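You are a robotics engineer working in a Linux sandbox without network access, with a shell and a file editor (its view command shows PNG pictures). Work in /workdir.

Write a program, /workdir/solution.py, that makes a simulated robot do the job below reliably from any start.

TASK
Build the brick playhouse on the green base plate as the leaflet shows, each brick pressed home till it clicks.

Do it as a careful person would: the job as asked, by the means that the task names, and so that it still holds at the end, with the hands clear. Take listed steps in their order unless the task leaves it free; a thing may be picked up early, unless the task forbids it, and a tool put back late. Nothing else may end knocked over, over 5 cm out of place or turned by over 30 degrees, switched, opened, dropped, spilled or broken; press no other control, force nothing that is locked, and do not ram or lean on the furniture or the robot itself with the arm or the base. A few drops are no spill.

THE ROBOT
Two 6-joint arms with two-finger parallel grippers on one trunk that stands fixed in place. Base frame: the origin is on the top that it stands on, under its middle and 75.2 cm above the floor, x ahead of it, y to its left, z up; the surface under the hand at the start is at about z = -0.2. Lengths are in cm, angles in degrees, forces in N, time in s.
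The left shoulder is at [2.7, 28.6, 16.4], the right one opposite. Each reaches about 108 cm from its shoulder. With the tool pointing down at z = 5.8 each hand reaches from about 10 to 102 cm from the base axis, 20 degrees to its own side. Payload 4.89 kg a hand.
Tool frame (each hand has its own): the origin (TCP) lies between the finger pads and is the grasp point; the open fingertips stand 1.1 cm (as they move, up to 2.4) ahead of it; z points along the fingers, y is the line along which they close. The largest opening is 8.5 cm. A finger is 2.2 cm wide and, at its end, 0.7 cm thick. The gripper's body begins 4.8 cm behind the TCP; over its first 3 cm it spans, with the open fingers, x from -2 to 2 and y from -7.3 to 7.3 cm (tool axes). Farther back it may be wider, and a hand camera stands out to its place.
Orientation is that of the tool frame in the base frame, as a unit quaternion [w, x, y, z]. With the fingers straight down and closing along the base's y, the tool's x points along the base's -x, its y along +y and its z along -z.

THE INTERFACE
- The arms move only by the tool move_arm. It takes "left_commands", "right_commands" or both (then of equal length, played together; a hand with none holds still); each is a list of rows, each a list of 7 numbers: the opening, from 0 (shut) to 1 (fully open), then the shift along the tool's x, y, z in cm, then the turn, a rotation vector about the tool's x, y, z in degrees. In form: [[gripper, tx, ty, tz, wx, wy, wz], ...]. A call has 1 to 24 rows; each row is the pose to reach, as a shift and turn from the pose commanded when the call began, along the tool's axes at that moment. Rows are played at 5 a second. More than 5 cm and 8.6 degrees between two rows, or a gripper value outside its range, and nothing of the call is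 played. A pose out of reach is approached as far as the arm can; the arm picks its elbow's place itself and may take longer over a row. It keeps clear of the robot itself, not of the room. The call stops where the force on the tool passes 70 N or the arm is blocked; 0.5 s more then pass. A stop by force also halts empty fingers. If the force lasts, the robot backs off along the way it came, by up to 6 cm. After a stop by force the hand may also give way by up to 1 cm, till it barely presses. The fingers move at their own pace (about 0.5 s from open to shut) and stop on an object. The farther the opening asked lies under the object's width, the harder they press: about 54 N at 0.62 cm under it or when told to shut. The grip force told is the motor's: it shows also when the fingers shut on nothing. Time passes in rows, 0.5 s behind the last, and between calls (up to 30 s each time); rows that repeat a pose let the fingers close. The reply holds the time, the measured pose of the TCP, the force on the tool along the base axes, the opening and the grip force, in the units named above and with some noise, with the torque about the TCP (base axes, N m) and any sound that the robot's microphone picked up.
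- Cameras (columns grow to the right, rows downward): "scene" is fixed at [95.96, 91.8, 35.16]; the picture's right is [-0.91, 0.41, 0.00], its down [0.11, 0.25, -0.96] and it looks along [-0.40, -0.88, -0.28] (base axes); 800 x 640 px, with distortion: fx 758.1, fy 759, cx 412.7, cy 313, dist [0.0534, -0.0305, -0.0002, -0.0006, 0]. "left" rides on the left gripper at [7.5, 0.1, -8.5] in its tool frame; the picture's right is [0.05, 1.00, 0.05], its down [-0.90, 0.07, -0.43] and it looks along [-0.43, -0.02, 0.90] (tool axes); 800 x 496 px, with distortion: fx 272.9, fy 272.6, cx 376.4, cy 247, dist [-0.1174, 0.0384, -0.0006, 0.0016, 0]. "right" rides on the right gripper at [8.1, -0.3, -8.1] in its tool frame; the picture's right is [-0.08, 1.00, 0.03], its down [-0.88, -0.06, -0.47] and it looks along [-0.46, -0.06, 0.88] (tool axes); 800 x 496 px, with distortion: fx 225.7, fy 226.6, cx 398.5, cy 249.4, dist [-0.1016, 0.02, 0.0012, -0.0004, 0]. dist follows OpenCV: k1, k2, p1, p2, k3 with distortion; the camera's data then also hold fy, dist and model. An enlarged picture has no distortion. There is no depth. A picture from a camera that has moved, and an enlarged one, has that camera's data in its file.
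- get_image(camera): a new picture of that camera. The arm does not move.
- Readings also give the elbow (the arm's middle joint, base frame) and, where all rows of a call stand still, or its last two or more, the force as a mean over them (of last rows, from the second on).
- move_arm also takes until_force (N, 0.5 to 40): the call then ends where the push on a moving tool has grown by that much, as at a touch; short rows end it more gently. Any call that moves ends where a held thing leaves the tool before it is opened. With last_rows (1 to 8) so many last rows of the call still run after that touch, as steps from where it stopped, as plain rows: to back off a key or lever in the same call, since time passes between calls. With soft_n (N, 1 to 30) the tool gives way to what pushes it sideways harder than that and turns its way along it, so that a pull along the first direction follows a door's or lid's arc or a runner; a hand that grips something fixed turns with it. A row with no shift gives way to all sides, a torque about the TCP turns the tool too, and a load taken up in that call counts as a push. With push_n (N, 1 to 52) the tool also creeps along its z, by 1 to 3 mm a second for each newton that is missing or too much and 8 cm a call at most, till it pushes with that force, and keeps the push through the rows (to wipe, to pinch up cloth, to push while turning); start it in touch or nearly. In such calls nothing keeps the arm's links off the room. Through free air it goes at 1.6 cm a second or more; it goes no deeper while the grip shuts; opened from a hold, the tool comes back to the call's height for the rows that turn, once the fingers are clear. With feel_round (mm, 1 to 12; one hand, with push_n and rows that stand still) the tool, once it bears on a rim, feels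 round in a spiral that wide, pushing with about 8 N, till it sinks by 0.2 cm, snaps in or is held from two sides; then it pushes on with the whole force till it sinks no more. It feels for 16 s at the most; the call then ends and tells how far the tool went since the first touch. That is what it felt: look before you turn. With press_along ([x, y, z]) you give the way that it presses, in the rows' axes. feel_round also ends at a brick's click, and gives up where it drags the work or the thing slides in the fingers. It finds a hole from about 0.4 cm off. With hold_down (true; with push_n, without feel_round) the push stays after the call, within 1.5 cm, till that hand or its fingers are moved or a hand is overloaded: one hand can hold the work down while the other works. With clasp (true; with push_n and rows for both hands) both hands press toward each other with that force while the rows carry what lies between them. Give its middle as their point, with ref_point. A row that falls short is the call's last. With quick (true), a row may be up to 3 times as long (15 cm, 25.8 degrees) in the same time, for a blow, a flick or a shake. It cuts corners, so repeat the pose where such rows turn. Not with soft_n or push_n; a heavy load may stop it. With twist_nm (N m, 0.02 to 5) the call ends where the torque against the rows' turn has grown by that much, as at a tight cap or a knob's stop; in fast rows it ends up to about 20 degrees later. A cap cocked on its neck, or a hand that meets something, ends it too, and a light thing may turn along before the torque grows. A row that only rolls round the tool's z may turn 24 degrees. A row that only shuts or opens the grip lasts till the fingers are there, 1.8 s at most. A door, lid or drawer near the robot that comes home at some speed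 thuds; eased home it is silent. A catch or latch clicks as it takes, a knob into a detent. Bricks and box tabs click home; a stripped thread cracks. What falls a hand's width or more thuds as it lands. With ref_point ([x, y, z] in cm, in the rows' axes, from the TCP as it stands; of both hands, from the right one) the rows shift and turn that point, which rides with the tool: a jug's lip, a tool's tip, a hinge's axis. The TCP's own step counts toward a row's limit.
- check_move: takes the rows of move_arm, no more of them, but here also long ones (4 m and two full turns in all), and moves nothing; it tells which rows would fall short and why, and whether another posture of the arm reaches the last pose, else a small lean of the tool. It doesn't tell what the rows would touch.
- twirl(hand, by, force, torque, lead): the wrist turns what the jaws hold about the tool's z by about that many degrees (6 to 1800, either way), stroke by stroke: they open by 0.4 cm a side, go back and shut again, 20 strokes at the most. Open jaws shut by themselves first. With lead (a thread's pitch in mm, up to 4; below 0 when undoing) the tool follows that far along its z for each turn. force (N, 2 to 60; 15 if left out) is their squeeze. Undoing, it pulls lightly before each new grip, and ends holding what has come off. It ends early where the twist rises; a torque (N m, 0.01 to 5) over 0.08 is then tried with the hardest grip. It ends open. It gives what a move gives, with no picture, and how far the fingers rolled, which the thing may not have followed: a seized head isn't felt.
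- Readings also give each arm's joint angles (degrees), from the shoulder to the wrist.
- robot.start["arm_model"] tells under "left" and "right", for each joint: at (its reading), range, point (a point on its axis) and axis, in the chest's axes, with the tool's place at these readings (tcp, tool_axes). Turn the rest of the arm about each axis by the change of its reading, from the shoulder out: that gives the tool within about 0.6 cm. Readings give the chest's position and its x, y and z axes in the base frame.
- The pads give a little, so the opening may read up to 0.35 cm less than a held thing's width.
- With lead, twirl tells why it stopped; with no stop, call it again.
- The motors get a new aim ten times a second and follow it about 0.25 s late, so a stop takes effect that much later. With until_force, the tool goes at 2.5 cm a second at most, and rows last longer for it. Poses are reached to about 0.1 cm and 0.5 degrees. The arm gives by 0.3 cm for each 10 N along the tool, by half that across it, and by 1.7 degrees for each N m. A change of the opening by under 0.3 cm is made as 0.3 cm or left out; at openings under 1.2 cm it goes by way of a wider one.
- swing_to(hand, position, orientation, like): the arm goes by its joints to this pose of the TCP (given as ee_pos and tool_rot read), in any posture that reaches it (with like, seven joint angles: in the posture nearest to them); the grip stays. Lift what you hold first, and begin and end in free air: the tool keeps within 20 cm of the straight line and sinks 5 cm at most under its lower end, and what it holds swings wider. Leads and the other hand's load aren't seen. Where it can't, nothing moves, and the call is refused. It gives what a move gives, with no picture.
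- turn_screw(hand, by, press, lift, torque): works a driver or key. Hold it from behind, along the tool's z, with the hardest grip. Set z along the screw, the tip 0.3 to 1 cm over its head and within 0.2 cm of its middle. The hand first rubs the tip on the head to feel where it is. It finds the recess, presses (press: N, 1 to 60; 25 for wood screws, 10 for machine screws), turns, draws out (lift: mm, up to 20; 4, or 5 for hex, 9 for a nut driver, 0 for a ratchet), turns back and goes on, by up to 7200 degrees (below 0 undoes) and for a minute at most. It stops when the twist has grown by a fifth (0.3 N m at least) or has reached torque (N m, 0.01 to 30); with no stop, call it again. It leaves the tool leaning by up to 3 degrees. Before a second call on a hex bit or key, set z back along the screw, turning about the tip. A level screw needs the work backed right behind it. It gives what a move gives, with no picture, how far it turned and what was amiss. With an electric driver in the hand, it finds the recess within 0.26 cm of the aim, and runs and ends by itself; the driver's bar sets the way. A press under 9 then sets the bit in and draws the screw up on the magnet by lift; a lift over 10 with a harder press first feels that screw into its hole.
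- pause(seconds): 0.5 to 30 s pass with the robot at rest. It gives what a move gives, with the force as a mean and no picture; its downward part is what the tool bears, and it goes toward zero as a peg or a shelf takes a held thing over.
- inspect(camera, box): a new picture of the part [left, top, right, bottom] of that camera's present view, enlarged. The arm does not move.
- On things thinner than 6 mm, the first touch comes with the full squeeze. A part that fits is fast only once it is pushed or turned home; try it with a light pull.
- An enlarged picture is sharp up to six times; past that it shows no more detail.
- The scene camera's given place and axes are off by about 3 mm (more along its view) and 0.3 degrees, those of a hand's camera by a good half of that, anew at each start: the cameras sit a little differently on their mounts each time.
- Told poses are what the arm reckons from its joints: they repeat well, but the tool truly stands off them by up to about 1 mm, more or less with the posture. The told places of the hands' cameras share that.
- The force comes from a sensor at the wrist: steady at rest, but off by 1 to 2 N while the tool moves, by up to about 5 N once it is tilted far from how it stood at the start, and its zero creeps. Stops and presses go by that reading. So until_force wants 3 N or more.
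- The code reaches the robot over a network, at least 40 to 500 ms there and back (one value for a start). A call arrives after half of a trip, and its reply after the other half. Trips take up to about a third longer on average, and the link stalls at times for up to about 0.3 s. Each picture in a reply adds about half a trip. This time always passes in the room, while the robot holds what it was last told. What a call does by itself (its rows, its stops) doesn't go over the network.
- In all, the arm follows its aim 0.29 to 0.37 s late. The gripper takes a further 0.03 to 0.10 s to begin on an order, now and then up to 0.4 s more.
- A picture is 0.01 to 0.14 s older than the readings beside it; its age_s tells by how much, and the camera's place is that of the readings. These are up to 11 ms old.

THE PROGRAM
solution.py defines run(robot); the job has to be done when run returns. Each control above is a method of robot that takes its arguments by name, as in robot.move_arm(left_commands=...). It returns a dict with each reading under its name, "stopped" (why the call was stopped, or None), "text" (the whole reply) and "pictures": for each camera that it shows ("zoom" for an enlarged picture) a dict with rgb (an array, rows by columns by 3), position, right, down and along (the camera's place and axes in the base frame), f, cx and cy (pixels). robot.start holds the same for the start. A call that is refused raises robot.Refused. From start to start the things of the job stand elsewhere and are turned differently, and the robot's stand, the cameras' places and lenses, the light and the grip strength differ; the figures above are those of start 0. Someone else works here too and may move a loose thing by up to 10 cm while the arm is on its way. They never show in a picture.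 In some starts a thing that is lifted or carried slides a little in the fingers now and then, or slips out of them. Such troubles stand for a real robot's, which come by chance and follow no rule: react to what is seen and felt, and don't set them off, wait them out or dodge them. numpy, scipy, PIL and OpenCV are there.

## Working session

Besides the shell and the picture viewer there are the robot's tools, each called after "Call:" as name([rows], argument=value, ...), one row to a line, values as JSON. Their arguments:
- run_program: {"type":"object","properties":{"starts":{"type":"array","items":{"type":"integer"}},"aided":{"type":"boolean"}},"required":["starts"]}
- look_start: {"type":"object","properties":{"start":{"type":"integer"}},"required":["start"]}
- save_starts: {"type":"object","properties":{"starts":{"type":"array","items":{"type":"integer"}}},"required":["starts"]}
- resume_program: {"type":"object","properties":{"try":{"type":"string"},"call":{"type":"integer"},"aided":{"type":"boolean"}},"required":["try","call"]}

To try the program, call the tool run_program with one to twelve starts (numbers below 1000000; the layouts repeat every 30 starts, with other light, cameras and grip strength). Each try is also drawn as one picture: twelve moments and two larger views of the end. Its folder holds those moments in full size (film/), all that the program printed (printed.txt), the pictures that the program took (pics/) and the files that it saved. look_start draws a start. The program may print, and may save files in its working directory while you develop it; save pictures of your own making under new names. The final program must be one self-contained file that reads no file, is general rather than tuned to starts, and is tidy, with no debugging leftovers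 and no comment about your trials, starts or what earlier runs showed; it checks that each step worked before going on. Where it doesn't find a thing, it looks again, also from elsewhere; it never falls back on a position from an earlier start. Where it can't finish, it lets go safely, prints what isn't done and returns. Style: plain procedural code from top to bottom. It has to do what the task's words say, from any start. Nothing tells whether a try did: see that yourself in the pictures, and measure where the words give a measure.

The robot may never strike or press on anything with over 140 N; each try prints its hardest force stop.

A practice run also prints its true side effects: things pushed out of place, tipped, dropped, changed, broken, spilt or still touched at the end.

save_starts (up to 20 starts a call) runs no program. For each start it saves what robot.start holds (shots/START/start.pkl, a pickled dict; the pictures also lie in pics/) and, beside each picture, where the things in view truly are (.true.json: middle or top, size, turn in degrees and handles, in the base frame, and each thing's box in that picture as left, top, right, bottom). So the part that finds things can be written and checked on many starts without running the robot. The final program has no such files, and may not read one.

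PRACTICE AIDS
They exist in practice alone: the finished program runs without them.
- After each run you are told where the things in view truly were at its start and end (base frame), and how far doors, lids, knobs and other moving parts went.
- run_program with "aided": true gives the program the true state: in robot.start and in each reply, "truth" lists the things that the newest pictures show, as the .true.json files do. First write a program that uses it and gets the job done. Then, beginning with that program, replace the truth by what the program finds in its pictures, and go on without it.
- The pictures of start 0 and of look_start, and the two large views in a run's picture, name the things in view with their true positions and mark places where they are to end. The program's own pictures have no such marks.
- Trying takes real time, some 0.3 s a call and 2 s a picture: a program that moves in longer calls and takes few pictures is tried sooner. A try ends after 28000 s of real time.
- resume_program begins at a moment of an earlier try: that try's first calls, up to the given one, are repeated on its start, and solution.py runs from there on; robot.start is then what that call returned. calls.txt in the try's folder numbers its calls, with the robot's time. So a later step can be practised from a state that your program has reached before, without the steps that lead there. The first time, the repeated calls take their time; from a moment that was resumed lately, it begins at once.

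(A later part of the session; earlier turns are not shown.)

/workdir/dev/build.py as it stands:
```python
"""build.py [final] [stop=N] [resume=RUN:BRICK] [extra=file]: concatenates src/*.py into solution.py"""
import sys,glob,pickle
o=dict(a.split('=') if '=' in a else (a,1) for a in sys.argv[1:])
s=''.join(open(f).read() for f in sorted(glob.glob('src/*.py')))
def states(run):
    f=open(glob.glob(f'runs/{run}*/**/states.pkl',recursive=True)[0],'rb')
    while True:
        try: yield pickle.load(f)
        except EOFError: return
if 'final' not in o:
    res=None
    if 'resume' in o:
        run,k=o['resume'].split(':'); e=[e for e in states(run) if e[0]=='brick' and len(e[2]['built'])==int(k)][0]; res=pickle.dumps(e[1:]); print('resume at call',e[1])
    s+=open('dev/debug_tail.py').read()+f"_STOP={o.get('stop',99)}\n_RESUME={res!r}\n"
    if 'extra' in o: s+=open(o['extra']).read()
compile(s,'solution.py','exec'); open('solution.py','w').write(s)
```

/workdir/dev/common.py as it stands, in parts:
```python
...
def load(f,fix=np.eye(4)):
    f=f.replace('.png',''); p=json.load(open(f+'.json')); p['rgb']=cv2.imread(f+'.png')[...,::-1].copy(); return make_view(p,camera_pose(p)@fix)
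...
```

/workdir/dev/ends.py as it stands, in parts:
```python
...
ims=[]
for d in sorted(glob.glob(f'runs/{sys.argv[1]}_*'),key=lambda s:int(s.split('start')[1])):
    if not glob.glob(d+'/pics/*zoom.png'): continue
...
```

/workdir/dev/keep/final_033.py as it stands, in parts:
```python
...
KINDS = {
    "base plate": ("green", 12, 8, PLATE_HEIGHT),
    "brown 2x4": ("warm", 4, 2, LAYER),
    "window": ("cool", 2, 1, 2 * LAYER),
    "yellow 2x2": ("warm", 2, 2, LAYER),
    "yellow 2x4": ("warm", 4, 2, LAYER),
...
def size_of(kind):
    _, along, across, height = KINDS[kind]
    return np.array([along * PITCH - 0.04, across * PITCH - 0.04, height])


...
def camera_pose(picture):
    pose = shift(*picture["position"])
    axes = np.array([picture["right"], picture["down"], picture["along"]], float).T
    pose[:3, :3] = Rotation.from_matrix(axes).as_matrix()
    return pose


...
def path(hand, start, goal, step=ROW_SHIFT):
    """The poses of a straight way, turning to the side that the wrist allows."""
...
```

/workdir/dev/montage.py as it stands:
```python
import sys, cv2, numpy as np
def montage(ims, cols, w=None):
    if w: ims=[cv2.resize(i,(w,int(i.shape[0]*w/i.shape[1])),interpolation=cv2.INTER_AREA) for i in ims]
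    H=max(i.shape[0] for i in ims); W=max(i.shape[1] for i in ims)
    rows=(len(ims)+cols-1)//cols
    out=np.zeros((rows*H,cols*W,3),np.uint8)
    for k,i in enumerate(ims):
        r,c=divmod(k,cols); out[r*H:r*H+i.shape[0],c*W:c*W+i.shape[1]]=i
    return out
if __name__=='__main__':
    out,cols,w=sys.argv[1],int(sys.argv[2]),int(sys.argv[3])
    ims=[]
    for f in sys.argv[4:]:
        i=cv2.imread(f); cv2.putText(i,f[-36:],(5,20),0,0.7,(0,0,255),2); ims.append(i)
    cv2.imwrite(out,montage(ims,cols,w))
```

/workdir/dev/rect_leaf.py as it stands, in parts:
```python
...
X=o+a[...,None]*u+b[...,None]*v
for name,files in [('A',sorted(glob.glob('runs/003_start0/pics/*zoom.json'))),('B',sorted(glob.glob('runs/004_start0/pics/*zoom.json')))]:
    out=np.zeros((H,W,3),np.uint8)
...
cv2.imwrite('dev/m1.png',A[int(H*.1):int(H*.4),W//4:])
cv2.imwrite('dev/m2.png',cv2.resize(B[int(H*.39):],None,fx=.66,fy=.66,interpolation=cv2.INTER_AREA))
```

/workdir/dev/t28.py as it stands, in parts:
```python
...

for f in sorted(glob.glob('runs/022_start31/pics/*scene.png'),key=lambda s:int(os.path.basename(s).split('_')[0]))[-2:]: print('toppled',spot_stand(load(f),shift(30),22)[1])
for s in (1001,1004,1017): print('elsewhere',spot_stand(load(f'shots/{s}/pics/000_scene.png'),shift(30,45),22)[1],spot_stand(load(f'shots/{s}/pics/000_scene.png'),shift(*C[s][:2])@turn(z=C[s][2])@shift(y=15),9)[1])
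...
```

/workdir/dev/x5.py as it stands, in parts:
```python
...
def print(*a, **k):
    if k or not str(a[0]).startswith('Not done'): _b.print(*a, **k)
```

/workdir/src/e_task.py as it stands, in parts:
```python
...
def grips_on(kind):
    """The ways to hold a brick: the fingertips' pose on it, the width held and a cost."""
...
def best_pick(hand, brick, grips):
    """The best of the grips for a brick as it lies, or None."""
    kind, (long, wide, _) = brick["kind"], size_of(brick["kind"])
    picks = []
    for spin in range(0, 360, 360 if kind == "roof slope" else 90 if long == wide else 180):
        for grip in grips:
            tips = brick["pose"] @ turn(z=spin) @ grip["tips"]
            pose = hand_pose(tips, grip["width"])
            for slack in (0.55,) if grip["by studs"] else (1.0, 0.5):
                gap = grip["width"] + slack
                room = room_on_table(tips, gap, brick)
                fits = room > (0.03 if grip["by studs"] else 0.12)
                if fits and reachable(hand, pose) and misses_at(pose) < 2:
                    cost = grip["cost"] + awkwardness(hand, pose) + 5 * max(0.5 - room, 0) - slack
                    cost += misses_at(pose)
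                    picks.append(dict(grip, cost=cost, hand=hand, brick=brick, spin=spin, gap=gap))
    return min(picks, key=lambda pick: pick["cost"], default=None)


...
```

```bash
cd /workdir && grep -n -B7 -A3 "passed its limit" runs/018_start15/log.txt runs/015_start8/log.txt | cut -c1-260; cat dev/debug_tail.py; head -40 runs/031_start2010/log.txt | cut -c1-200
```

```text
runs/018_start15/log.txt-406-[384]   seat_error = (0.041, [-0.04 -0.05 -0.05 -0.06])   
runs/018_start15/log.txt-407-[384]  add_brick = True   
runs/018_start15/log.txt-408-[384]  === brick 14 t 568.3 real 654
runs/018_start15/log.txt-409-[384]  > add_brick (roof slope, [-7.2 -2.4  6.4]y-90.0t[0. 0.])
runs/018_start15/log.txt-410-[384]   choose_pick = pick(right roof slope [ 66.53 -30.81   0.44]y-6.1t[ 0.3 -0.3] q0.95 v-15 tips[0.8  1.6  2.09]y0.0t[0. 0.] w0.9 gap1.9 c3.4)   
runs/018_start15/log.txt-411-[387]   choose_pick = pick(right roof slope [ 66.54 -30.76   0.4 ]y-6.2t[ 0.1 -0. ] q0.96 v-15 tips[0.8  1.6  2.09]y0.0t[0. 0.] w0.9 gap1.9 c3.4)   
runs/018_start15/log.txt-412-[391]      move r 4 [ 67.53 -29.23   4.92]y-6.3t[ 0.  -0.3] F [0.2, -0.2, 0.6] T [0.02, 0.04, -0.01] gap 1.92
runs/018_start15/log.txt:413:[392]      move r [ 67.55 -29.23   5.16]y-6.3t[ 0.  -0.3] F [-0.6, -0.5, 5.4] T [0.05, 0.11, -0.02] gap 0.0 stopped in row 1 (right hand): the force on the tool passed its limit at 70 N (the readings are from after the stop); the c
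runs/018_start15/log.txt-414-[394]   take = False   
runs/018_start15/log.txt-415-[394]   choose_pick = pick(right roof slope [ 66.54 -30.76   0.4 ]y-6.2t[ 0.1 -0. ] q0.96 v-15 tips[0.8  1.6  2.09]y0.0t[0. 0.] w0.9 gap1.9 c3.4)   
runs/018_start15/log.txt-416-[397]   choose_pick = pick(right roof slope [ 66.54 -30.94   0.46]y-5.3t[ 0.3 -0. ] q0.97 v-15 tips[0.8  1.6  2.09]y0.0t[0. 0.] w0.9 gap1.9 c3.4)   
--
runs/015_start8/log.txt-485-[414]      move r [ 52.9  -26.97   9.5 ]y-56.1t[ 3.1 -1.2] F [-0.2, 0.4, 3.6] T [0.27, -0.25, 0.05] gap 6.32 heard: click stopped in row 12 (right hand): the held thing left the tool; the commanded pose is now the measured one
runs/015_start8/log.txt-486-[415]      move r 4 [ 52.99 -26.99  10.26]y-56.1t[ 3.7 -1.1] F [0.0, 1.6, 2.6] T [0.09, -0.28, 0.1] gap 5.39 stopped in row 1 (
runs/015_start8/log.txt-487-[417]    > find_again (right, roof slope, [ 52.99 -26.99  10.26])
runs/015_start8/log.txt-488-[425]    find_again = None   
runs/015_start8/log.txt-489-[425]   lay_down = None   
runs/015_start8/log.txt-490-[425]   choose_pick = pick(right roof slope [ 61.92 -29.15   0.46]y7.9t[-0.2  2.7] q0.82 tips[0.   0.6  0.92]y-90.0t[0. 0.] w4.8 gap5.8 c-0.2)   
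runs/015_start8/log.txt-491-[427]   choose_pick = pick(right roof slope [ 62.25 -28.94  -0.17]y6.6t[-0.5 -0.3] q0.87 tips[0.   0.6  0.92]y-90.0t[0. 0.] w4.8 gap5.8 c-0.2)   
runs/015_start8/log.txt:492:[428]      move r [ 62.13 -28.89   8.8 ]y-83.0t[-0.8 -0.6] F [0.5, -0.2, 3.7] T [0.03, 0.2, -0.03] gap 8.55 stops so far: 1, the hardest at 86 N stopped in row 3 (right hand): the force on the tool passed its limit at 86 N (the read
runs/015_start8/log.txt:493:[430]      move r [ 62.17 -28.6    7.73]y-83.3t[-4.7  0.6] F [1.6, -0.2, 3.7] T [0.05, 0.17, -0.04] gap 8.32 heard: pop stops so far: 2, the hardest at 86 N stopped in row 5 (right hand): the force on the tool passed its limit at 70
runs/015_start8/log.txt-494-[431]      move r 4 [ 62.13 -28.6    7.93]y-83.3t[-4.2  0.6] F [-1.3, -0.4, 4.7] T [0.07, 0.11, -0.01] gap 6.29 stops so far: 2, the hardest at 86 N stopped in row 2 (
runs/015_start8/log.txt-495-[432]      move r [ 62.35 -28.28   8.27]y-84.6t[ 0.4 -0.4] F [-1.5, -1.2, 7.6] T [-0.02, 0.23, 0.05] gap 6.32 stops so far: 2, the hardest at 86 N
runs/015_start8/log.txt-496-[432]   take = False   
runs/015_start8/log.txt-497-[432]   choose_pick = pick(right roof slope [ 62.25 -28.94  -0.17]y6.6t[-0.5 -0.3] q0.87 tips[0.   0.6  0.92]y-90.0t[0. 0.] w4.8 gap5.8 c-0.2)   
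runs/015_start8/log.txt-498-[433]     move r [ 62.34 -31.85  20.12]y-83.5t[ 0.9 -0.3] F [0.4, 0.5, 0.0] T [-0.08, 0.04, -0.03] gap 8.53 stops so far: 2, the hardest at 86 N
runs/015_start8/log.txt-499-[434]   choose_pick = pick(right roof slope [ 62.25 -28.94  -0.17]y6.6t[-0.5 -0.3] q0.87 tips[-0.8   1.6   2.09]y0.0t[0. 0.] w0.9 gap1.9 c3.8)   
runs/015_start8/log.txt-500-[435]      move r [ 61.25 -27.4    8.37]y6.5t[-0.6 -0.8] F [0.3, 0.0, -0.1] T [-0.01, 0.01, 0.01] gap 8.53 stops so far: 2, the hardest at 86 N
runs/015_start8/log.txt-501-[437]      move r [ 61.27 -27.5    8.7 ]y6.3t[ 0.8 -3.4] F [-1.8, -0.4, 67.4] T [-0.92, 0.57, -0.08] gap 2.52 stops so far: 2, the hardest at 86 N
runs/015_start8/log.txt:502:[438]      move r 4 [ 61.28 -27.49   8.72]y6.3t[ 0.5 -3.2] F [-0.1, 0.1, 3.9] T [-0.23, 0.09, -0.03] gap 2.52 stops so far: 3, the hardest at 86 N stopped in row 3 (right hand): the force on the tool passed its limit at 74 N (the re
runs/015_start8/log.txt-503-[439]      move r [ 60.56 -27.61   9.48]y6.3t[ 2.7 -3. ] F [0.1, -0.3, -2.0] T [-0.06, -0.08, -0.02] gap 2.52 stops so far: 3, the hardest at 86 N
runs/015_start8/log.txt-504-[439]   take = False   
runs/015_start8/log.txt-505-[439]   choose_pick = pick(right roof slope [47.6  -3.18  5.65]y1.9t[-5.8  3.3] q0.97 tips[0.   0.6  0.92]y-90.0t[0. 0.] w4.8 gap5.8 c0.5)   


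# ======== development wrapper ========
import pickle as _pk, time as _tm, traceback as _tb
np.set_printoptions(suppress=True, precision=2, linewidth=200)
_L = open('log.txt', 'w'); _N = {'calls': 0, 'depth': 0}
def _log(*a): print(f"[{_N['calls']}]", ' ' * _N['depth'], *a, file=_L); _L.flush()
def _f(x):
    if isinstance(x, np.ndarray) and x.shape == (4, 4):
        y = yaw_of(x); return f"{x[:3,3]}y{y:.1f}t{turn_of(turn(z=-y)@x)[:2].round(1)}"
    if isinstance(x, dict):
        if 'rgb' in x: return 'view'
        if 'tips' in x and 'quality' not in x['brick']: return 'pick'
        if 'tips' in x: return f"pick({x.get('hand')} {_f(x['brick'])} tips{_f(x['tips'])} w{x['width']:.1f} gap{x['gap']:.1f} c{x['cost']:.1f})"
        if 'quality' in x: return f"{x['kind']} {_f(x['pose'])} q{x['quality']:.2f} v{x.get('vivid',0):.0f}"
    if isinstance(x, (float, np.floating)): return f'{x:.3f}'
    if isinstance(x, (tuple, list)): return '(' + ', '.join(map(_f, x)) + ')'
    return str(x)
class _Robot:
    def __init__(s, r): s.r = r; s.start = r.start; s.Refused = r.Refused
    def __getattr__(s, n):
        def call(**kw):
            _N['calls'] += 1; r = getattr(s.r, n)(**kw)
            if n == 'move_arm':
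                ex = [l[:18] if 'as much as was asked' in l else l[:160] for l in r['text'].split('\n') if not l.startswith(('hardest', 'stops so', 'left_', 'right_', 'chest', 'time', 'left j', 'right j'))]
                h = 'left' if 'left_commands' in kw else 'right'; o = {k: v for k, v in kw.items() if 'commands' not in k}
                world['reading'] = r
                if ex or o or length(force_on(h)) > 3.5: _log('  move', h[0], *o.values(), _f(measured(h)), 'F', r[h + '_force'], 'T', r[h + '_torque'], 'gap', r[h + '_finger_gap'], *ex)
            return r
        return call
def _wrap(n, args=False):
    if n not in globals(): return
    g = globals()[n]
    def w(*a, **k):
        if args: _log('>', n, _f(a))
        _N['depth'] += 1
        try: r = g(*a, **k)
        finally: _N['depth'] -= 1
        if n == 'watch_stand':
            if not r or length((world['stand'] - _N.get('st', 0))[:3, 3]) > 0.7: _log(n, r, _f(world['stand'])); _N['st'] = world['stand']
            return r
        if n == 'seat_error':
            if _N.get('se') == _f(r): return r
            _N['se'] = _f(r)
        _log(n, '=', _f(r) if n != 'find_under_hand' or r is None else '', _f(world['plate']) if n in ('track_plate', 'calibrate') else '', _f(world[a[0]]['camera error']) if n == 'calibrate' else '', f"q{_N.get('q',0):.2f} gap{finger_gap(a[0])}" + (_f(inverse(measured(a[0])) @ r) if r is not None else '') if n == 'find_under_hand' else '')
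        if n == 'track_down':
            for b in world['loose']:
                if b['kind'] == a[1]: _log('  loose', _f(b))
        if n == 'survey':
            _log('missing', missing_kinds())
            for b in world['loose']: _log('  seen', _f(b))
        return r
    globals()[n] = w
for _n in 'calibrate find_plate survey choose_pick take find_under_hand track_plate seat_error press inspect_brick reach_round lift plan_lay watch_stand'.split(): _wrap(_n)
for _n in 'add_brick press_from_above lay_down find_again lay_better put_stand_back push_stand track_down'.split(): _wrap(_n, True)
_fb = fit_brick
def fit_brick(*a, **k):
    r = _fb(*a, **k); _N['q'] = r['quality']; return r
def _state(): return {k: ({a: (dict(b, rgb=np.zeros((496, 800, 0)), light=None, grey=None) if a == 'lens' else b) for a, b in v.items()} if k in HANDS else {a: b for a, b in v.items() if a != 'pictures'} if k == 'reading' else v) for k, v in world.items() if k != 'robot'}
_S = open('states.pkl', 'wb')
_lk = look
def look(hand, points):
    v = _lk(hand, points); _pk.dump(('look', _N['calls'], hand, v['pose'], v['focal'], v['centre'], _state()), _S); _S.flush(); return v
_ab = add_brick
def add_brick(*a):
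    _pk.dump(('brick', _N['calls'], _state()), _S); _S.flush(); _log('=== brick', len(world['built']), 't', world['reading']['time'], 'real %.0f' % (_tm.time() - _N['t0']))
    if len(world['built']) > _STOP: return False
    return _ab(*a)
_run = run
def run(robot):
    _N['t0'] = _tm.time(); robot = _Robot(robot)
    if _RESUME:
        _N['calls'], st = _pk.loads(_RESUME)
        globals()['set_up'] = lambda r: world.update(st, robot=r); globals()['prepare'] = lambda: True
    try: _run(robot)
    except Exception: _log(_tb.format_exc()); print(_tb.format_exc()[-700:])
    print('built', len(world['built']) - 1, 'real %.0f' % (_tm.time() - _N['t0']))
    if world['plate'] is not None:
        p = robot.get_image(camera='scene')['pictures']['scene']; u = project(make_view(p, camera_pose(p)), carry(world['plate'], mesh([-11, 11], [-8, 8], [0, 11])))
        robot.inspect(camera='scene', box=[int(x) for x in np.r_[np.maximum(u.min(0), 0), np.minimum(u.max(0), [800, 640])]])
[1]  watch_stand True [29.4  0.8  0. ]y2.1t[0. 0.]
[6]  find_plate = True   
[15]     move l 4 [46.71  4.72  3.3 ]y0.0t[-0.1  0.1] F [-0.7, 0.2, 1.1] T [-0.03, -0.1, 0.02] gap 0.0 stopped in row 11 
[16]  calibrate = True [45.5   5.24 -0.2 ]y-72.9t[0. 0.] [-0.1  -0.01 -0.52]y0.1t[-0.3  0.2] 
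[26]     move r 4 [46.29  5.    3.26]y0.0t[0.1 0. ] F [-0.2, -0.1, 1.4] T [0.05, -0.04, 0.01] gap 0.0 stopped in row 17 
[27]  calibrate = True [45.48  5.26 -0.24]y-72.8t[0. 0.] [-0.19  0.09  0.17]y-0.1t[-0.1 -0.1] 
[52]  survey = None   
[52]  missing set()
[52]    seen light blue 2x6 [41.45 41.9   0.53]y-108.2t[0.2 0. ] q0.97 v114
[52]    seen yellow 2x4 [ 44.68 -22.68   0.53]y-26.7t[0.6 0.5] q1.00 v158
[52]    seen yellow 2x6 [47.38 26.81  0.52]y70.0t[0.3 0.2] q0.94 v162
[52]    seen yellow 2x4 [57.56 38.93  0.58]y70.9t[0.3 0.1] q0.99 v162
[52]    seen yellow 2x4 [63.1  46.29  0.43]y156.9t[-0.1  0.6] q0.99 v164
[52]    seen brown 2x4 [38.96 23.63  0.6 ]y-151.3t[-1.2 -0.6] q0.93 v45
[52]    seen yellow 2x4 [ 39.67 -27.83   0.46]y-67.5t[0.2 0.2] q0.93 v156
[52]    seen brown 2x4 [ 49.38 -40.06   0.63]y170.6t[ 0.8 -0.9] q0.93 v49
[52]    seen brown 2x4 [54.48 46.97  0.54]y-119.1t[ 0.7 -0.3] q0.90 v50
[52]    seen yellow 2x2 [62.31 21.32  0.42]y-3.3t[0.2 0.6] q1.00 v163
[52]    seen blue 2x2 [57.67 27.53  0.53]y40.8t[0.1 0. ] q0.99 v144
[52]    seen blue 2x2 [ 37.04 -21.37   0.41]y34.7t[-0.2  1.1] q0.96 v167
[52]    seen grey 2x2 [ 52.06 -33.7    0.52]y3.8t[-0.4  0.5] q0.95 v26
[52]    seen yellow 2x2 [62.87 38.96  0.42]y175.2t[0.3 0.7] q0.94 v162
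[52]    seen roof slope [ 50.58 -18.12   0.5 ]y-81.3t[-0.2  0.1] q0.96 v25
[52]    seen roof slope [ 35.77 -30.94   0.54]y93.7t[-18.9  -2.1] q0.96 v27
[52]    seen roof slope [ 55.89 -24.11   0.48]y0.5t[-0.6  0.4] q0.95 v26
[52]    seen roof slope [ 68.24 -14.    -0.47]y-0.2t[0.3 0.4] q0.91 v24
[52]    seen window [ 65.94 -36.89   0.65]y-68.4t[1.  0.1] q0.93 v28
[52]  === brick 1 t 81.3 real 113
[52]  > add_brick (brown 2x4, [-4.8   3.2   0.64]y0.0t[0. 0.])
[52]   choose_pick = pick(left brown 2x4 [54.48 46.97  0.54]y-119.1t[ 0.7 -0.3] q0.90 v50 tips[-0.    0.    0.92]y180.0t[0. 0.] w3.2 gap4.2 c-0.6)   
[56]   watch_stand True [30.3  0.5  0. ]y-0.0t[0. 0.]
[56]   choose_pick = pick(left brown 2x4 [54.45 46.94  0.65]y-118.8t[-1.1 -1.8] q0.88 v50 tips[-0.    0.    0.92]y180.0t[0. 0.] w3.2 gap4.2 c-0.6)   
[60]       move l 4 [54.56 47.04  3.84]y61.1t[ 0.3 -0.6] F [0.3, -0.4, 1.3] T [0.04, 0.03, 0.02] gap 4.16
[60]    reach_round = True   
[62]    lift = True   
[63]   take = True   
[63]   seat_error = (48.507, [1.39 1.4  1.33 1.34])   
[65]   find_under_hand =    q0.94 gap3.17[-0.07 -0.01 -3.28]y-179.8t[ 0.1 -0.2]
[65]   track_plate = True [45.52  5.27 -0.18]y107.1t[0.1 0. ]  
[65]   seat_error = (0.018, [1.84 1.85 1.88 1.89])   
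```

```bash
cd /workdir && md5sum solution.py dev/keep/final_033.py && cat > /tmp/sg.py <<'E'
import glob,re
n=0
for f in sorted(glob.glob('runs/03[01]_*/log.txt')+glob.glob('runs/02[027]_*/log.txt')):
    L=open(f).read().split('\n'); last=None
    for i,l in enumerate(L):
        if 'choose_pick = pick' in l: last=l
        if 'reach_round' in l and last and re.search(r' w(0\.9|2\.5) ',last):
            w=re.search(r' w(0\.9|2\.5) ',last).group(1); n+=1
            out=[]
            for m in L[i-2:i+3]:
                if ' move ' in m:
                    z=re.search(r'\[([^\]]*)\]y',m).group(1).split()[-1]; F=re.search(r'F \[([^\]]*)\]',m).group(1).split(',')[-1]; g=re.search(r'gap (\S+)',m).group(1)
                    out.append(f"{m.split()[0]} z{z} F{F} g{g}"+(' S' if 'stopped' in m else ''))
            if w=='2.5' or len(out)>1: print(f[5:-8],w,' | '.join(out))
print(n)
E
python3 /tmp/sg.py | tail -60
```

```text
fba1678eb07336c1111781cfffa00e8b  solution.py
fba1678eb07336c1111781cfffa00e8b  dev/keep/final_033.py
020_start17 0.9 [397] z5.08 F 0.4 g1.44 | [398] z4.09 F 1.0 g1.44 S
022_start24 2.5 [512] z4.37 F 0.6 g3.12 S
022_start30 0.9 [458] z3.76 F 2.6 g5.73 | [459] z2.1 F 2.5 g5.73 | [460] z2.11 F 3.0 g4.76 | [461] z3.27 F 2.3 g4.76
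030_start44 0.9 [422] z4.1 F 1.5 g1.48 S | [424] z4.19 F 3.5 g0.93
031_start2033 2.5 [311] z3.9 F 0.5 g3.16 S | [313] z4.17 F 5.1 g2.52
103
```

```bash
cd /workdir && cat > solution.py <<'E'
def show(r):
    print(r["time"], r["left_ee_pos"], r["left_force"], r["left_finger_gap"], r["stopped"])
def run(robot):
    show(robot.start)
    show(robot.pause(seconds=0.5))
E
```

```text
(no output)
```

Call:
resume_program(try="033_start60011", call=554)

```text
start 60011: the program ran to its end; ended at 847 s after 1 calls; force stops 0; side effects: the hand isn't clear of house; picture: runs/038_start60011/film.png
truly, at the start (base frame, cm): green base plate middle [47.2, 11.1, -0.1], turned -178.0 degrees; brown two-by-four brick middle [53.0, -38.2, 1.4], turned 81.0 degrees; brown two-by-four brick middle [48.6, -14.4, 1.4], turned 121.0 degrees; brown two-by-four brick middle [67.2, 48.6, 1.4], turned 103.0 degrees; white one-by-two window frame middle [65.9, -19.3, 2.3], turned 68.0 degrees; yellow two-by-four brick middle [60.6, 49.1, 1.4], turned -56.0 degrees; yellow two-by-four brick middle [63.5, 31.1, 1.4], turned 117.0 degrees; yellow two-by-two brick middle [39.5, -10.1, 1.4], turned 63.0 degrees; yellow two-by-two brick middle [68.4, 40.3, 1.4], turned 100.0 degrees; yellow two-by-four brick middle [42.8, -22.3, 1.4], turned -74.0 degrees; yellow two-by-four brick middle [52.1, 50.0, 1.4], turned 14.0 degrees; yellow two-by-six brick middle [57.9, 40.1, 1.4], turned -5.0 degrees; red three-by-three sloped brick middle [60.1, -15.2, 1.4], turned -165.0 degrees; red three-by-three sloped brick middle [55.0, -28.7, 1.4], turned 24.0 degrees; red three-by-three sloped brick middle [43.2, -39.2, 1.1], turned 33.0 degrees; red three-by-three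 sloped brick middle [56.5, -21.9, 1.4], turned -12.0 degrees
truly, at the end (base frame, cm): green base plate middle [42.7, 13.7, -0.1], turned -180.0 degrees; brown two-by-four brick middle [47.5, 10.5, 1.2], turned 0.0 degrees; brown two-by-four brick middle [50.7, 15.3, 1.2], turned -90.0 degrees; brown two-by-four brick middle [44.3, 15.3, 1.2], turned 90.0 degrees; white one-by-two window frame middle [47.5, 9.7, 4.1], turned 0.0 degrees; yellow two-by-four brick middle [44.3, 12.1, 3.1], turned -90.0 degrees; yellow two-by-four brick middle [44.3, 12.1, 5.1], turned 90.0 degrees; yellow two-by-two brick middle [50.7, 16.9, 3.1], turned 0.0 degrees; yellow two-by-two brick middle [44.3, 16.9, 3.1], turned 90.0 degrees; yellow two-by-four brick middle [50.7, 12.1, 5.1], turned 90.0 degrees; yellow two-by-four brick middle [50.7, 12.1, 3.1], turned -90.0 degrees; yellow two-by-six brick middle [47.5, 16.9, 5.1], turned 0.0 degrees; red three-by-three sloped brick middle [45.1, 11.3, 7.0], turned -180.0 degrees; red three-by-three sloped brick middle [45.1, 16.1, 7.0], turned -180.0 degrees; red three-by-three sloped brick middle [49.9, 11.3, 7.0], turned 0.0 degrees; red three-by-three sloped brick middle [49.9, 16.1, 7.0], turned 0.0 degrees
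845.6 [44.03, 42.94, 4.32] [0.8, -0.4, -0.4] 3.12 stopped in row 15 (left hand): the force on the tool changed by as much as was asked; the commanded pose now lies on the row's line, as far along as the tool got
846.7 [44.04, 42.94, 4.33] [0.8, -0.5, -0.2] 3.12 None
```

Call:
resume_program(try="033_start60011", call=555)

```text
start 60011: the program ran to its end; ended at 848 s after 1 calls; force stops 0; side effects: the hand isn't clear of house; picture: runs/039_start60011/film.png
truly, at the start (base frame, cm): green base plate middle [47.2, 11.1, -0.1], turned -178.0 degrees; brown two-by-four brick middle [53.0, -38.2, 1.4], turned 81.0 degrees; brown two-by-four brick middle [48.6, -14.4, 1.4], turned 121.0 degrees; brown two-by-four brick middle [67.2, 48.6, 1.4], turned 103.0 degrees; white one-by-two window frame middle [65.9, -19.3, 2.3], turned 68.0 degrees; yellow two-by-four brick middle [60.6, 49.1, 1.4], turned -56.0 degrees; yellow two-by-four brick middle [63.5, 31.1, 1.4], turned 117.0 degrees; yellow two-by-two brick middle [39.5, -10.1, 1.4], turned 63.0 degrees; yellow two-by-two brick middle [68.4, 40.3, 1.4], turned 100.0 degrees; yellow two-by-four brick middle [42.8, -22.3, 1.4], turned -74.0 degrees; yellow two-by-four brick middle [52.1, 50.0, 1.4], turned 14.0 degrees; yellow two-by-six brick middle [57.9, 40.1, 1.4], turned -5.0 degrees; red three-by-three sloped brick middle [60.1, -15.2, 1.4], turned -165.0 degrees; red three-by-three sloped brick middle [55.0, -28.7, 1.4], turned 24.0 degrees; red three-by-three sloped brick middle [43.2, -39.2, 1.1], turned 33.0 degrees; red three-by-three sloped brick middle [56.5, -21.9, 1.4], turned -12.0 degrees
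truly, at the end (base frame, cm): green base plate middle [42.7, 13.7, -0.1], turned -180.0 degrees; brown two-by-four brick middle [47.5, 10.5, 1.2], turned 0.0 degrees; brown two-by-four brick middle [50.7, 15.3, 1.2], turned -90.0 degrees; brown two-by-four brick middle [44.3, 15.3, 1.2], turned 90.0 degrees; white one-by-two window frame middle [47.5, 9.7, 4.1], turned 0.0 degrees; yellow two-by-four brick middle [44.3, 12.1, 3.1], turned -90.0 degrees; yellow two-by-four brick middle [44.3, 12.1, 5.1], turned 90.0 degrees; yellow two-by-two brick middle [50.7, 16.9, 3.1], turned 0.0 degrees; yellow two-by-two brick middle [44.3, 16.9, 3.1], turned 90.0 degrees; yellow two-by-four brick middle [50.7, 12.1, 5.1], turned 90.0 degrees; yellow two-by-four brick middle [50.7, 12.1, 3.1], turned -90.0 degrees; yellow two-by-six brick middle [47.5, 16.9, 5.1], turned 0.0 degrees; red three-by-three sloped brick middle [45.1, 11.3, 7.0], turned -180.0 degrees; red three-by-three sloped brick middle [45.1, 16.1, 7.0], turned -180.0 degrees; red three-by-three sloped brick middle [49.9, 11.3, 7.0], turned 0.0 degrees; red three-by-three sloped brick middle [49.9, 16.1, 7.0], turned 0.0 degrees
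846.5 [44.04, 42.94, 4.43] [0.3, -0.7, -0.6] 3.12 None
847.6 [44.03, 42.94, 4.42] [0.5, -0.8, -0.6] 3.12 None
```

```bash
cd /workdir && cat > solution.py <<'E'
import numpy as np
def show(t,r):
    print(t, r["left_ee_pos"], r["left_force"], r.get("left_mean force"), r["left_finger_gap"], (r["stopped"] or "")[28:90])
def run(robot):
    z0=robot.start["left_ee_pos"][2]
    for gap,dy in ((2.88,0),(2.88,0.1),(2.88,-0.1),(2.95,0),(3.08,0)):
        g=gap/8.52
        robot.move_arm(left_commands=[[0.6,0,dy,0,0,0,0]]*2)
        robot.move_arm(left_commands=[[g,0,0,0,0,0,0]]*3)
        r=robot.move_arm(left_commands=[[g,0,0,0.1*(i+1),0,0,0] for i in range(17)],until_force=4); show(f"{gap} {dy} touch",r)
        r=robot.move_arm(left_commands=[[g,0,0,-0.09,0,0,0]]); show("  back",r)
        r=robot.move_arm(left_commands=[[2.13/8.52,0,0,0,0,0,0]]*2); show("  shut",r)
        r=robot.move_arm(left_commands=[[0.45,0,0,0,0,0,0]]*2)
        r=robot.move_arm(left_commands=[[0.45,0,0,r["left_ee_pos"][2]-z0,0,0,0]]*2)
E
```

```text
(no output)
```

Call:
resume_program(try="033_start60011", call=553)

```text
start 60011: the program ran to its end; ended at 894 s after 35 calls; force stops 0; side effects: the hand isn't clear of house; picture: runs/040_start60011/film.png
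truly, at the start (base frame, cm): green base plate middle [47.2, 11.1, -0.1], turned -178.0 degrees; brown two-by-four brick middle [53.0, -38.2, 1.4], turned 81.0 degrees; brown two-by-four brick middle [48.6, -14.4, 1.4], turned 121.0 degrees; brown two-by-four brick middle [67.2, 48.6, 1.4], turned 103.0 degrees; white one-by-two window frame middle [65.9, -19.3, 2.3], turned 68.0 degrees; yellow two-by-four brick middle [60.6, 49.1, 1.4], turned -56.0 degrees; yellow two-by-four brick middle [63.5, 31.1, 1.4], turned 117.0 degrees; yellow two-by-two brick middle [39.5, -10.1, 1.4], turned 63.0 degrees; yellow two-by-two brick middle [68.4, 40.3, 1.4], turned 100.0 degrees; yellow two-by-four brick middle [42.8, -22.3, 1.4], turned -74.0 degrees; yellow two-by-four brick middle [52.1, 50.0, 1.4], turned 14.0 degrees; yellow two-by-six brick middle [57.9, 40.1, 1.4], turned -5.0 degrees; red three-by-three sloped brick middle [60.1, -15.2, 1.4], turned -165.0 degrees; red three-by-three sloped brick middle [55.0, -28.7, 1.4], turned 24.0 degrees; red three-by-three sloped brick middle [43.2, -39.2, 1.1], turned 33.0 degrees; red three-by-three sloped brick middle [56.5, -21.9, 1.4], turned -12.0 degrees
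truly, at the end (base frame, cm): green base plate middle [42.7, 13.7, -0.1], turned -180.0 degrees; brown two-by-four brick middle [47.5, 10.5, 1.2], turned 0.0 degrees; brown two-by-four brick middle [50.7, 15.3, 1.2], turned -90.0 degrees; brown two-by-four brick middle [44.3, 15.3, 1.2], turned 90.0 degrees; white one-by-two window frame middle [47.5, 9.7, 4.1], turned 0.0 degrees; yellow two-by-four brick middle [44.3, 12.1, 3.1], turned -90.0 degrees; yellow two-by-four brick middle [44.3, 12.1, 5.1], turned 90.0 degrees; yellow two-by-two brick middle [50.7, 16.9, 3.1], turned 0.0 degrees; yellow two-by-two brick middle [44.3, 16.9, 3.1], turned 90.0 degrees; yellow two-by-four brick middle [50.7, 12.1, 5.1], turned 90.0 degrees; yellow two-by-four brick middle [50.7, 12.1, 3.1], turned -90.0 degrees; yellow two-by-six brick middle [47.5, 16.9, 5.1], turned 0.0 degrees; red three-by-three sloped brick middle [45.1, 11.3, 7.0], turned -180.0 degrees; red three-by-three sloped brick middle [45.1, 16.1, 7.0], turned -180.0 degrees; red three-by-three sloped brick middle [49.9, 11.3, 7.0], turned 0.0 degrees; red three-by-three sloped brick middle [49.9, 16.1, 7.0], turned 0.0 degrees
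2.88 0 touch [44.03, 42.96, 4.43] [0.1, -0.3, 0.2] None 2.92 ): the force on the tool changed by as much as was asked; the 
  back [44.04, 42.93, 4.55] [0.1, -0.2, -0.7] None 2.92 
  shut [44.04, 42.93, 4.55] [0.2, -0.3, -0.6] [0.11, -0.28, -0.49] 2.52 
2.88 0.1 touch [43.98, 42.92, 4.47] [0.2, -0.7, 0.1] None 2.84 ): the force on the tool changed by as much as was asked; the 
  back [43.98, 42.93, 4.57] [0.5, -0.3, -0.4] None 2.84 
  shut [43.94, 42.91, 4.57] [0.3, -0.5, -0.3] [0.36, -0.57, -0.25] 2.52 
2.88 -0.1 touch [44.03, 42.95, 4.45] [0.2, -0.6, 0.2] None 2.84 ): the force on the tool changed by as much as was asked; the 
  back [44.03, 42.95, 4.55] [0.1, -0.5, -0.3] None 2.84 
  shut [44.03, 42.95, 4.56] [0.0, -0.7, -0.4] [0.09, -0.59, -0.32] 2.52 
2.95 0 touch [44.04, 42.97, 4.38] [0.1, -0.7, 0.3] None 2.96 ): the force on the tool changed by as much as was asked; the 
  back [44.06, 42.97, 4.5] [-0.1, -0.8, -0.2] None 2.96 
  shut [44.06, 42.97, 4.5] [0.1, -0.8, -0.2] [-0.14, -0.78, -0.1] 2.52 
3.08 0 touch [44.09, 42.96, 4.88] [-0.1, -0.7, -0.1] None 3.04 ): the force on the tool changed by as much as was asked; the 
  back [43.98, 42.93, 4.97] [0.0, -0.6, -0.4] None 3.04 
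  shut [43.98, 42.94, 4.97] [0.0, -0.7, -0.3] [-0.07, -0.72, -0.23] 2.16
```

```bash
cd /workdir && python3 - <<'E'
s=open('src/e_task.py').read()
old='''            for slack in (0.55,) if grip["by studs"] else (1.0, 0.5):
'''
new='''            within_top = min(0.55, wide - 0.28 - grip["width"])
            for slack in (within_top,) if grip["by studs"] else (1.0, 0.5):
'''
assert s.count(old)==1
open('src/e_task.py','w').write(s.replace(old,new))
E
python3 dev/build.py final && diff solution.py dev/keep/final_033.py; cp solution.py dev/keep/final_041.py; md5sum solution.py
python3 - <<'E'
import sys; sys.path.insert(0,'dev')
from common import *
for k in KINDS:
    if k in('base plate',): continue
    print(k,size_of(k),{round(g['width']+min(.55,size_of(k)[1]-.28-g['width']),2) for g in grips_on(k) if g['by studs']})
E
cat dev/leafall.py | head -30
cat > dev/chim.py <<'E'
"""chim.py RUN: the last close-up of the chimney of each try -> dev/m2.png"""
import sys,glob,os,cv2,json,numpy as np; sys.path.insert(0,'dev')
from montage import montage
ims=[]
for d in sorted(glob.glob(f'runs/{sys.argv[1]}_*'),key=lambda s:int(s.split('start')[1])):
    f=sorted(glob.glob(d+'/pics/*scene.png'),key=lambda s:int(os.path.basename(s).split('_')[0]))[-1]
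    im=cv2.imread(f); p=json.load(open(f[:-3]+'json'))
    z=sorted(glob.glob(d+'/pics/*zoom.json'),key=lambda s:int(os.path.basename(s).split('_')[0]))[-1]; q=json.load(open(z))
    h,w=cv2.imread(z[:-4]+'png').shape[:2]
    ray=np.array(q['along'])+np.array(q['right'])*(w/2-q['cx'])/q['f']+np.array(q['down'])*(h/2-q['cy'])/q['f']; P=np.array(q['position'])+ray*(3-q['position'][2])/ray[2]
    l=np.array([p['right'],p['down'],p['along']])@(P-p['position']); u=l[:2]/l[2]*p['f']+[p['cx'],p['cy']]; k=400/(40*p['f']/l[2])
    i=cv2.warpAffine(im,np.array([[k,0,200-u[0]*k],[0,k,140-u[1]*k]]),(400,280),flags=cv2.INTER_CUBIC); cv2.putText(i,d[5:],(5,20),0,0.6,(0,0,255),2); ims.append(i)
cv2.imwrite('dev/m2.png',montage(ims,3))
E
python3 dev/chim.py 033
```

```text
1213,1214c1213
<             within_top = min(0.55, wide - 0.28 - grip["width"])
<             for slack in (within_top,) if grip["by studs"] else (1.0, 0.5):
---
>             for slack in (0.55,) if grip["by studs"] else (1.0, 0.5):
12d56ee8b475454772f791a214ae7d48  solution.py
brown 2x4 [6.36 3.16 1.92] {np.float64(2.88)}
window [3.16 1.56 3.84] set()
yellow 2x2 [3.16 3.16 1.92] {np.float64(2.88)}
yellow 2x4 [6.36 3.16 1.92] {np.float64(2.88)}
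yellow 2x6 [9.56 3.16 1.92] {np.float64(2.88)}
roof slope [4.76 4.76 1.92] {np.float64(1.48)}
grey 2x2 [3.16 3.16 1.92] {np.float64(2.88)}
blue 2x2 [3.16 3.16 1.92] {np.float64(2.88)}
light blue 2x6 [9.56 3.16 1.92] {np.float64(2.88)}
import sys,json,pickle; sys.path.insert(0,'dev')
from vis import *
from montage import montage
np.set_printoptions(suppress=True,precision=1,linewidth=200)
A=cv2.imread('dev/leafA.png'); H,W=A.shape[:2]; sift=cv2.SIFT_create(); refs=[]
for sx,sh in ((.2,0),(.14,0),(.14,.06),(.14,-.06),(.11,.03),(.11,-.03)):
    a=cv2.resize(A,None,fx=sx,fy=.2,interpolation=cv2.INTER_AREA); M=np.array([[1,sh*5,130],[0,1,0.]]); a=cv2.warpAffine(a,M,(a.shape[1]+260,a.shape[0]))
    k,d=sift.detectAndCompute(cv2.GaussianBlur(a,(0,0),1),None); p=np.array([q.pt for q in k]); p[:,0]-=130+sh*5*p[:,1]; refs.append((p/[sx,.2]/70,d))
ims=[]; L={}
def corners(t):
    return (np.array([[a,b,0] for a,b in((1,1),(1,-1),(-1,-1),(-1,1))])*t['size']/2@rz(t['yaw']).T+t['centre'])[:,:2].astype(np.float32)
for s in range(40):
    p=pickle.load(open(f'shots/{s}/start.pkl','rb'))['pictures']['scene']; v=mkcam(p)
    k,d=sift.detectAndCompute(cv2.resize(p['rgb'][...,::-1],None,fx=2.5,fy=2.5,interpolation=cv2.INTER_CUBIC),None); P=[];Q=[]
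    for rp,rd in refs:
        for m,n in cv2.BFMatcher().knnMatch(rd,d,2):
            if m.distance<.8*n.distance: P.append(rp[m.queryIdx]); Q.append((np.array(k[m.trainIdx].pt)+.5)/2.5-.5)
    P=np.array(P);Q=np.array(Q); Hm,ok=cv2.findHomography(P,Q,cv2.RANSAC,1.5); ok=ok.ravel()>0
    K=np.array([[p['f'],0,p['cx']],[0,p['fy'],p['cy']],[0,0,1]])
    _,rv,tv=cv2.solvePnP(np.c_[P[ok]*1.025,0*P[ok,0]],Q[ok],K,p['dist'])
    X=(np.array([[0,H,0],[W,H,0],[0,0,0]])/70*1.025@cv2.Rodrigues(rv)[0].T+tv.ravel())@v['M']+v['C']
    T={}
    for c in ['scene','left','right']:
        for t in json.load(open(f'shots/{s}/pics/000_{c}.true.json'))['things']: T[(t['name'],tuple(t['centre']))]=t
    T=list(T.values()); X=v['C']+(X-v['C'])*(T[0]['foot_top_z'][0]+.3-v['C'][2])/(X[:2,2].mean()-v['C'][2])
    u=X[1]-X[0]; u/=np.linalg.norm(u); n=np.array([u[1],-u[0],0]); mid=X[:2].mean(0); rel=np.array([[(t['centre']-mid)@n,(t['centre']-mid)@u] for t in T])
    gap=min(-cv2.pointPolygonTest(corners(a),tuple(map(float,q)),True) for a in T[1:] for b in T[1:] if a is not b for q in corners(b))
    gp=min(-cv2.pointPolygonTest(corners(a),tuple(map(float,q)),True) for t in T[1:] for a,b in ((t,T[0]),(T[0],t)) for q in corners(b))
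    b=rel[1:][abs(rel[1:,1])<30]
    L[s]=X
```

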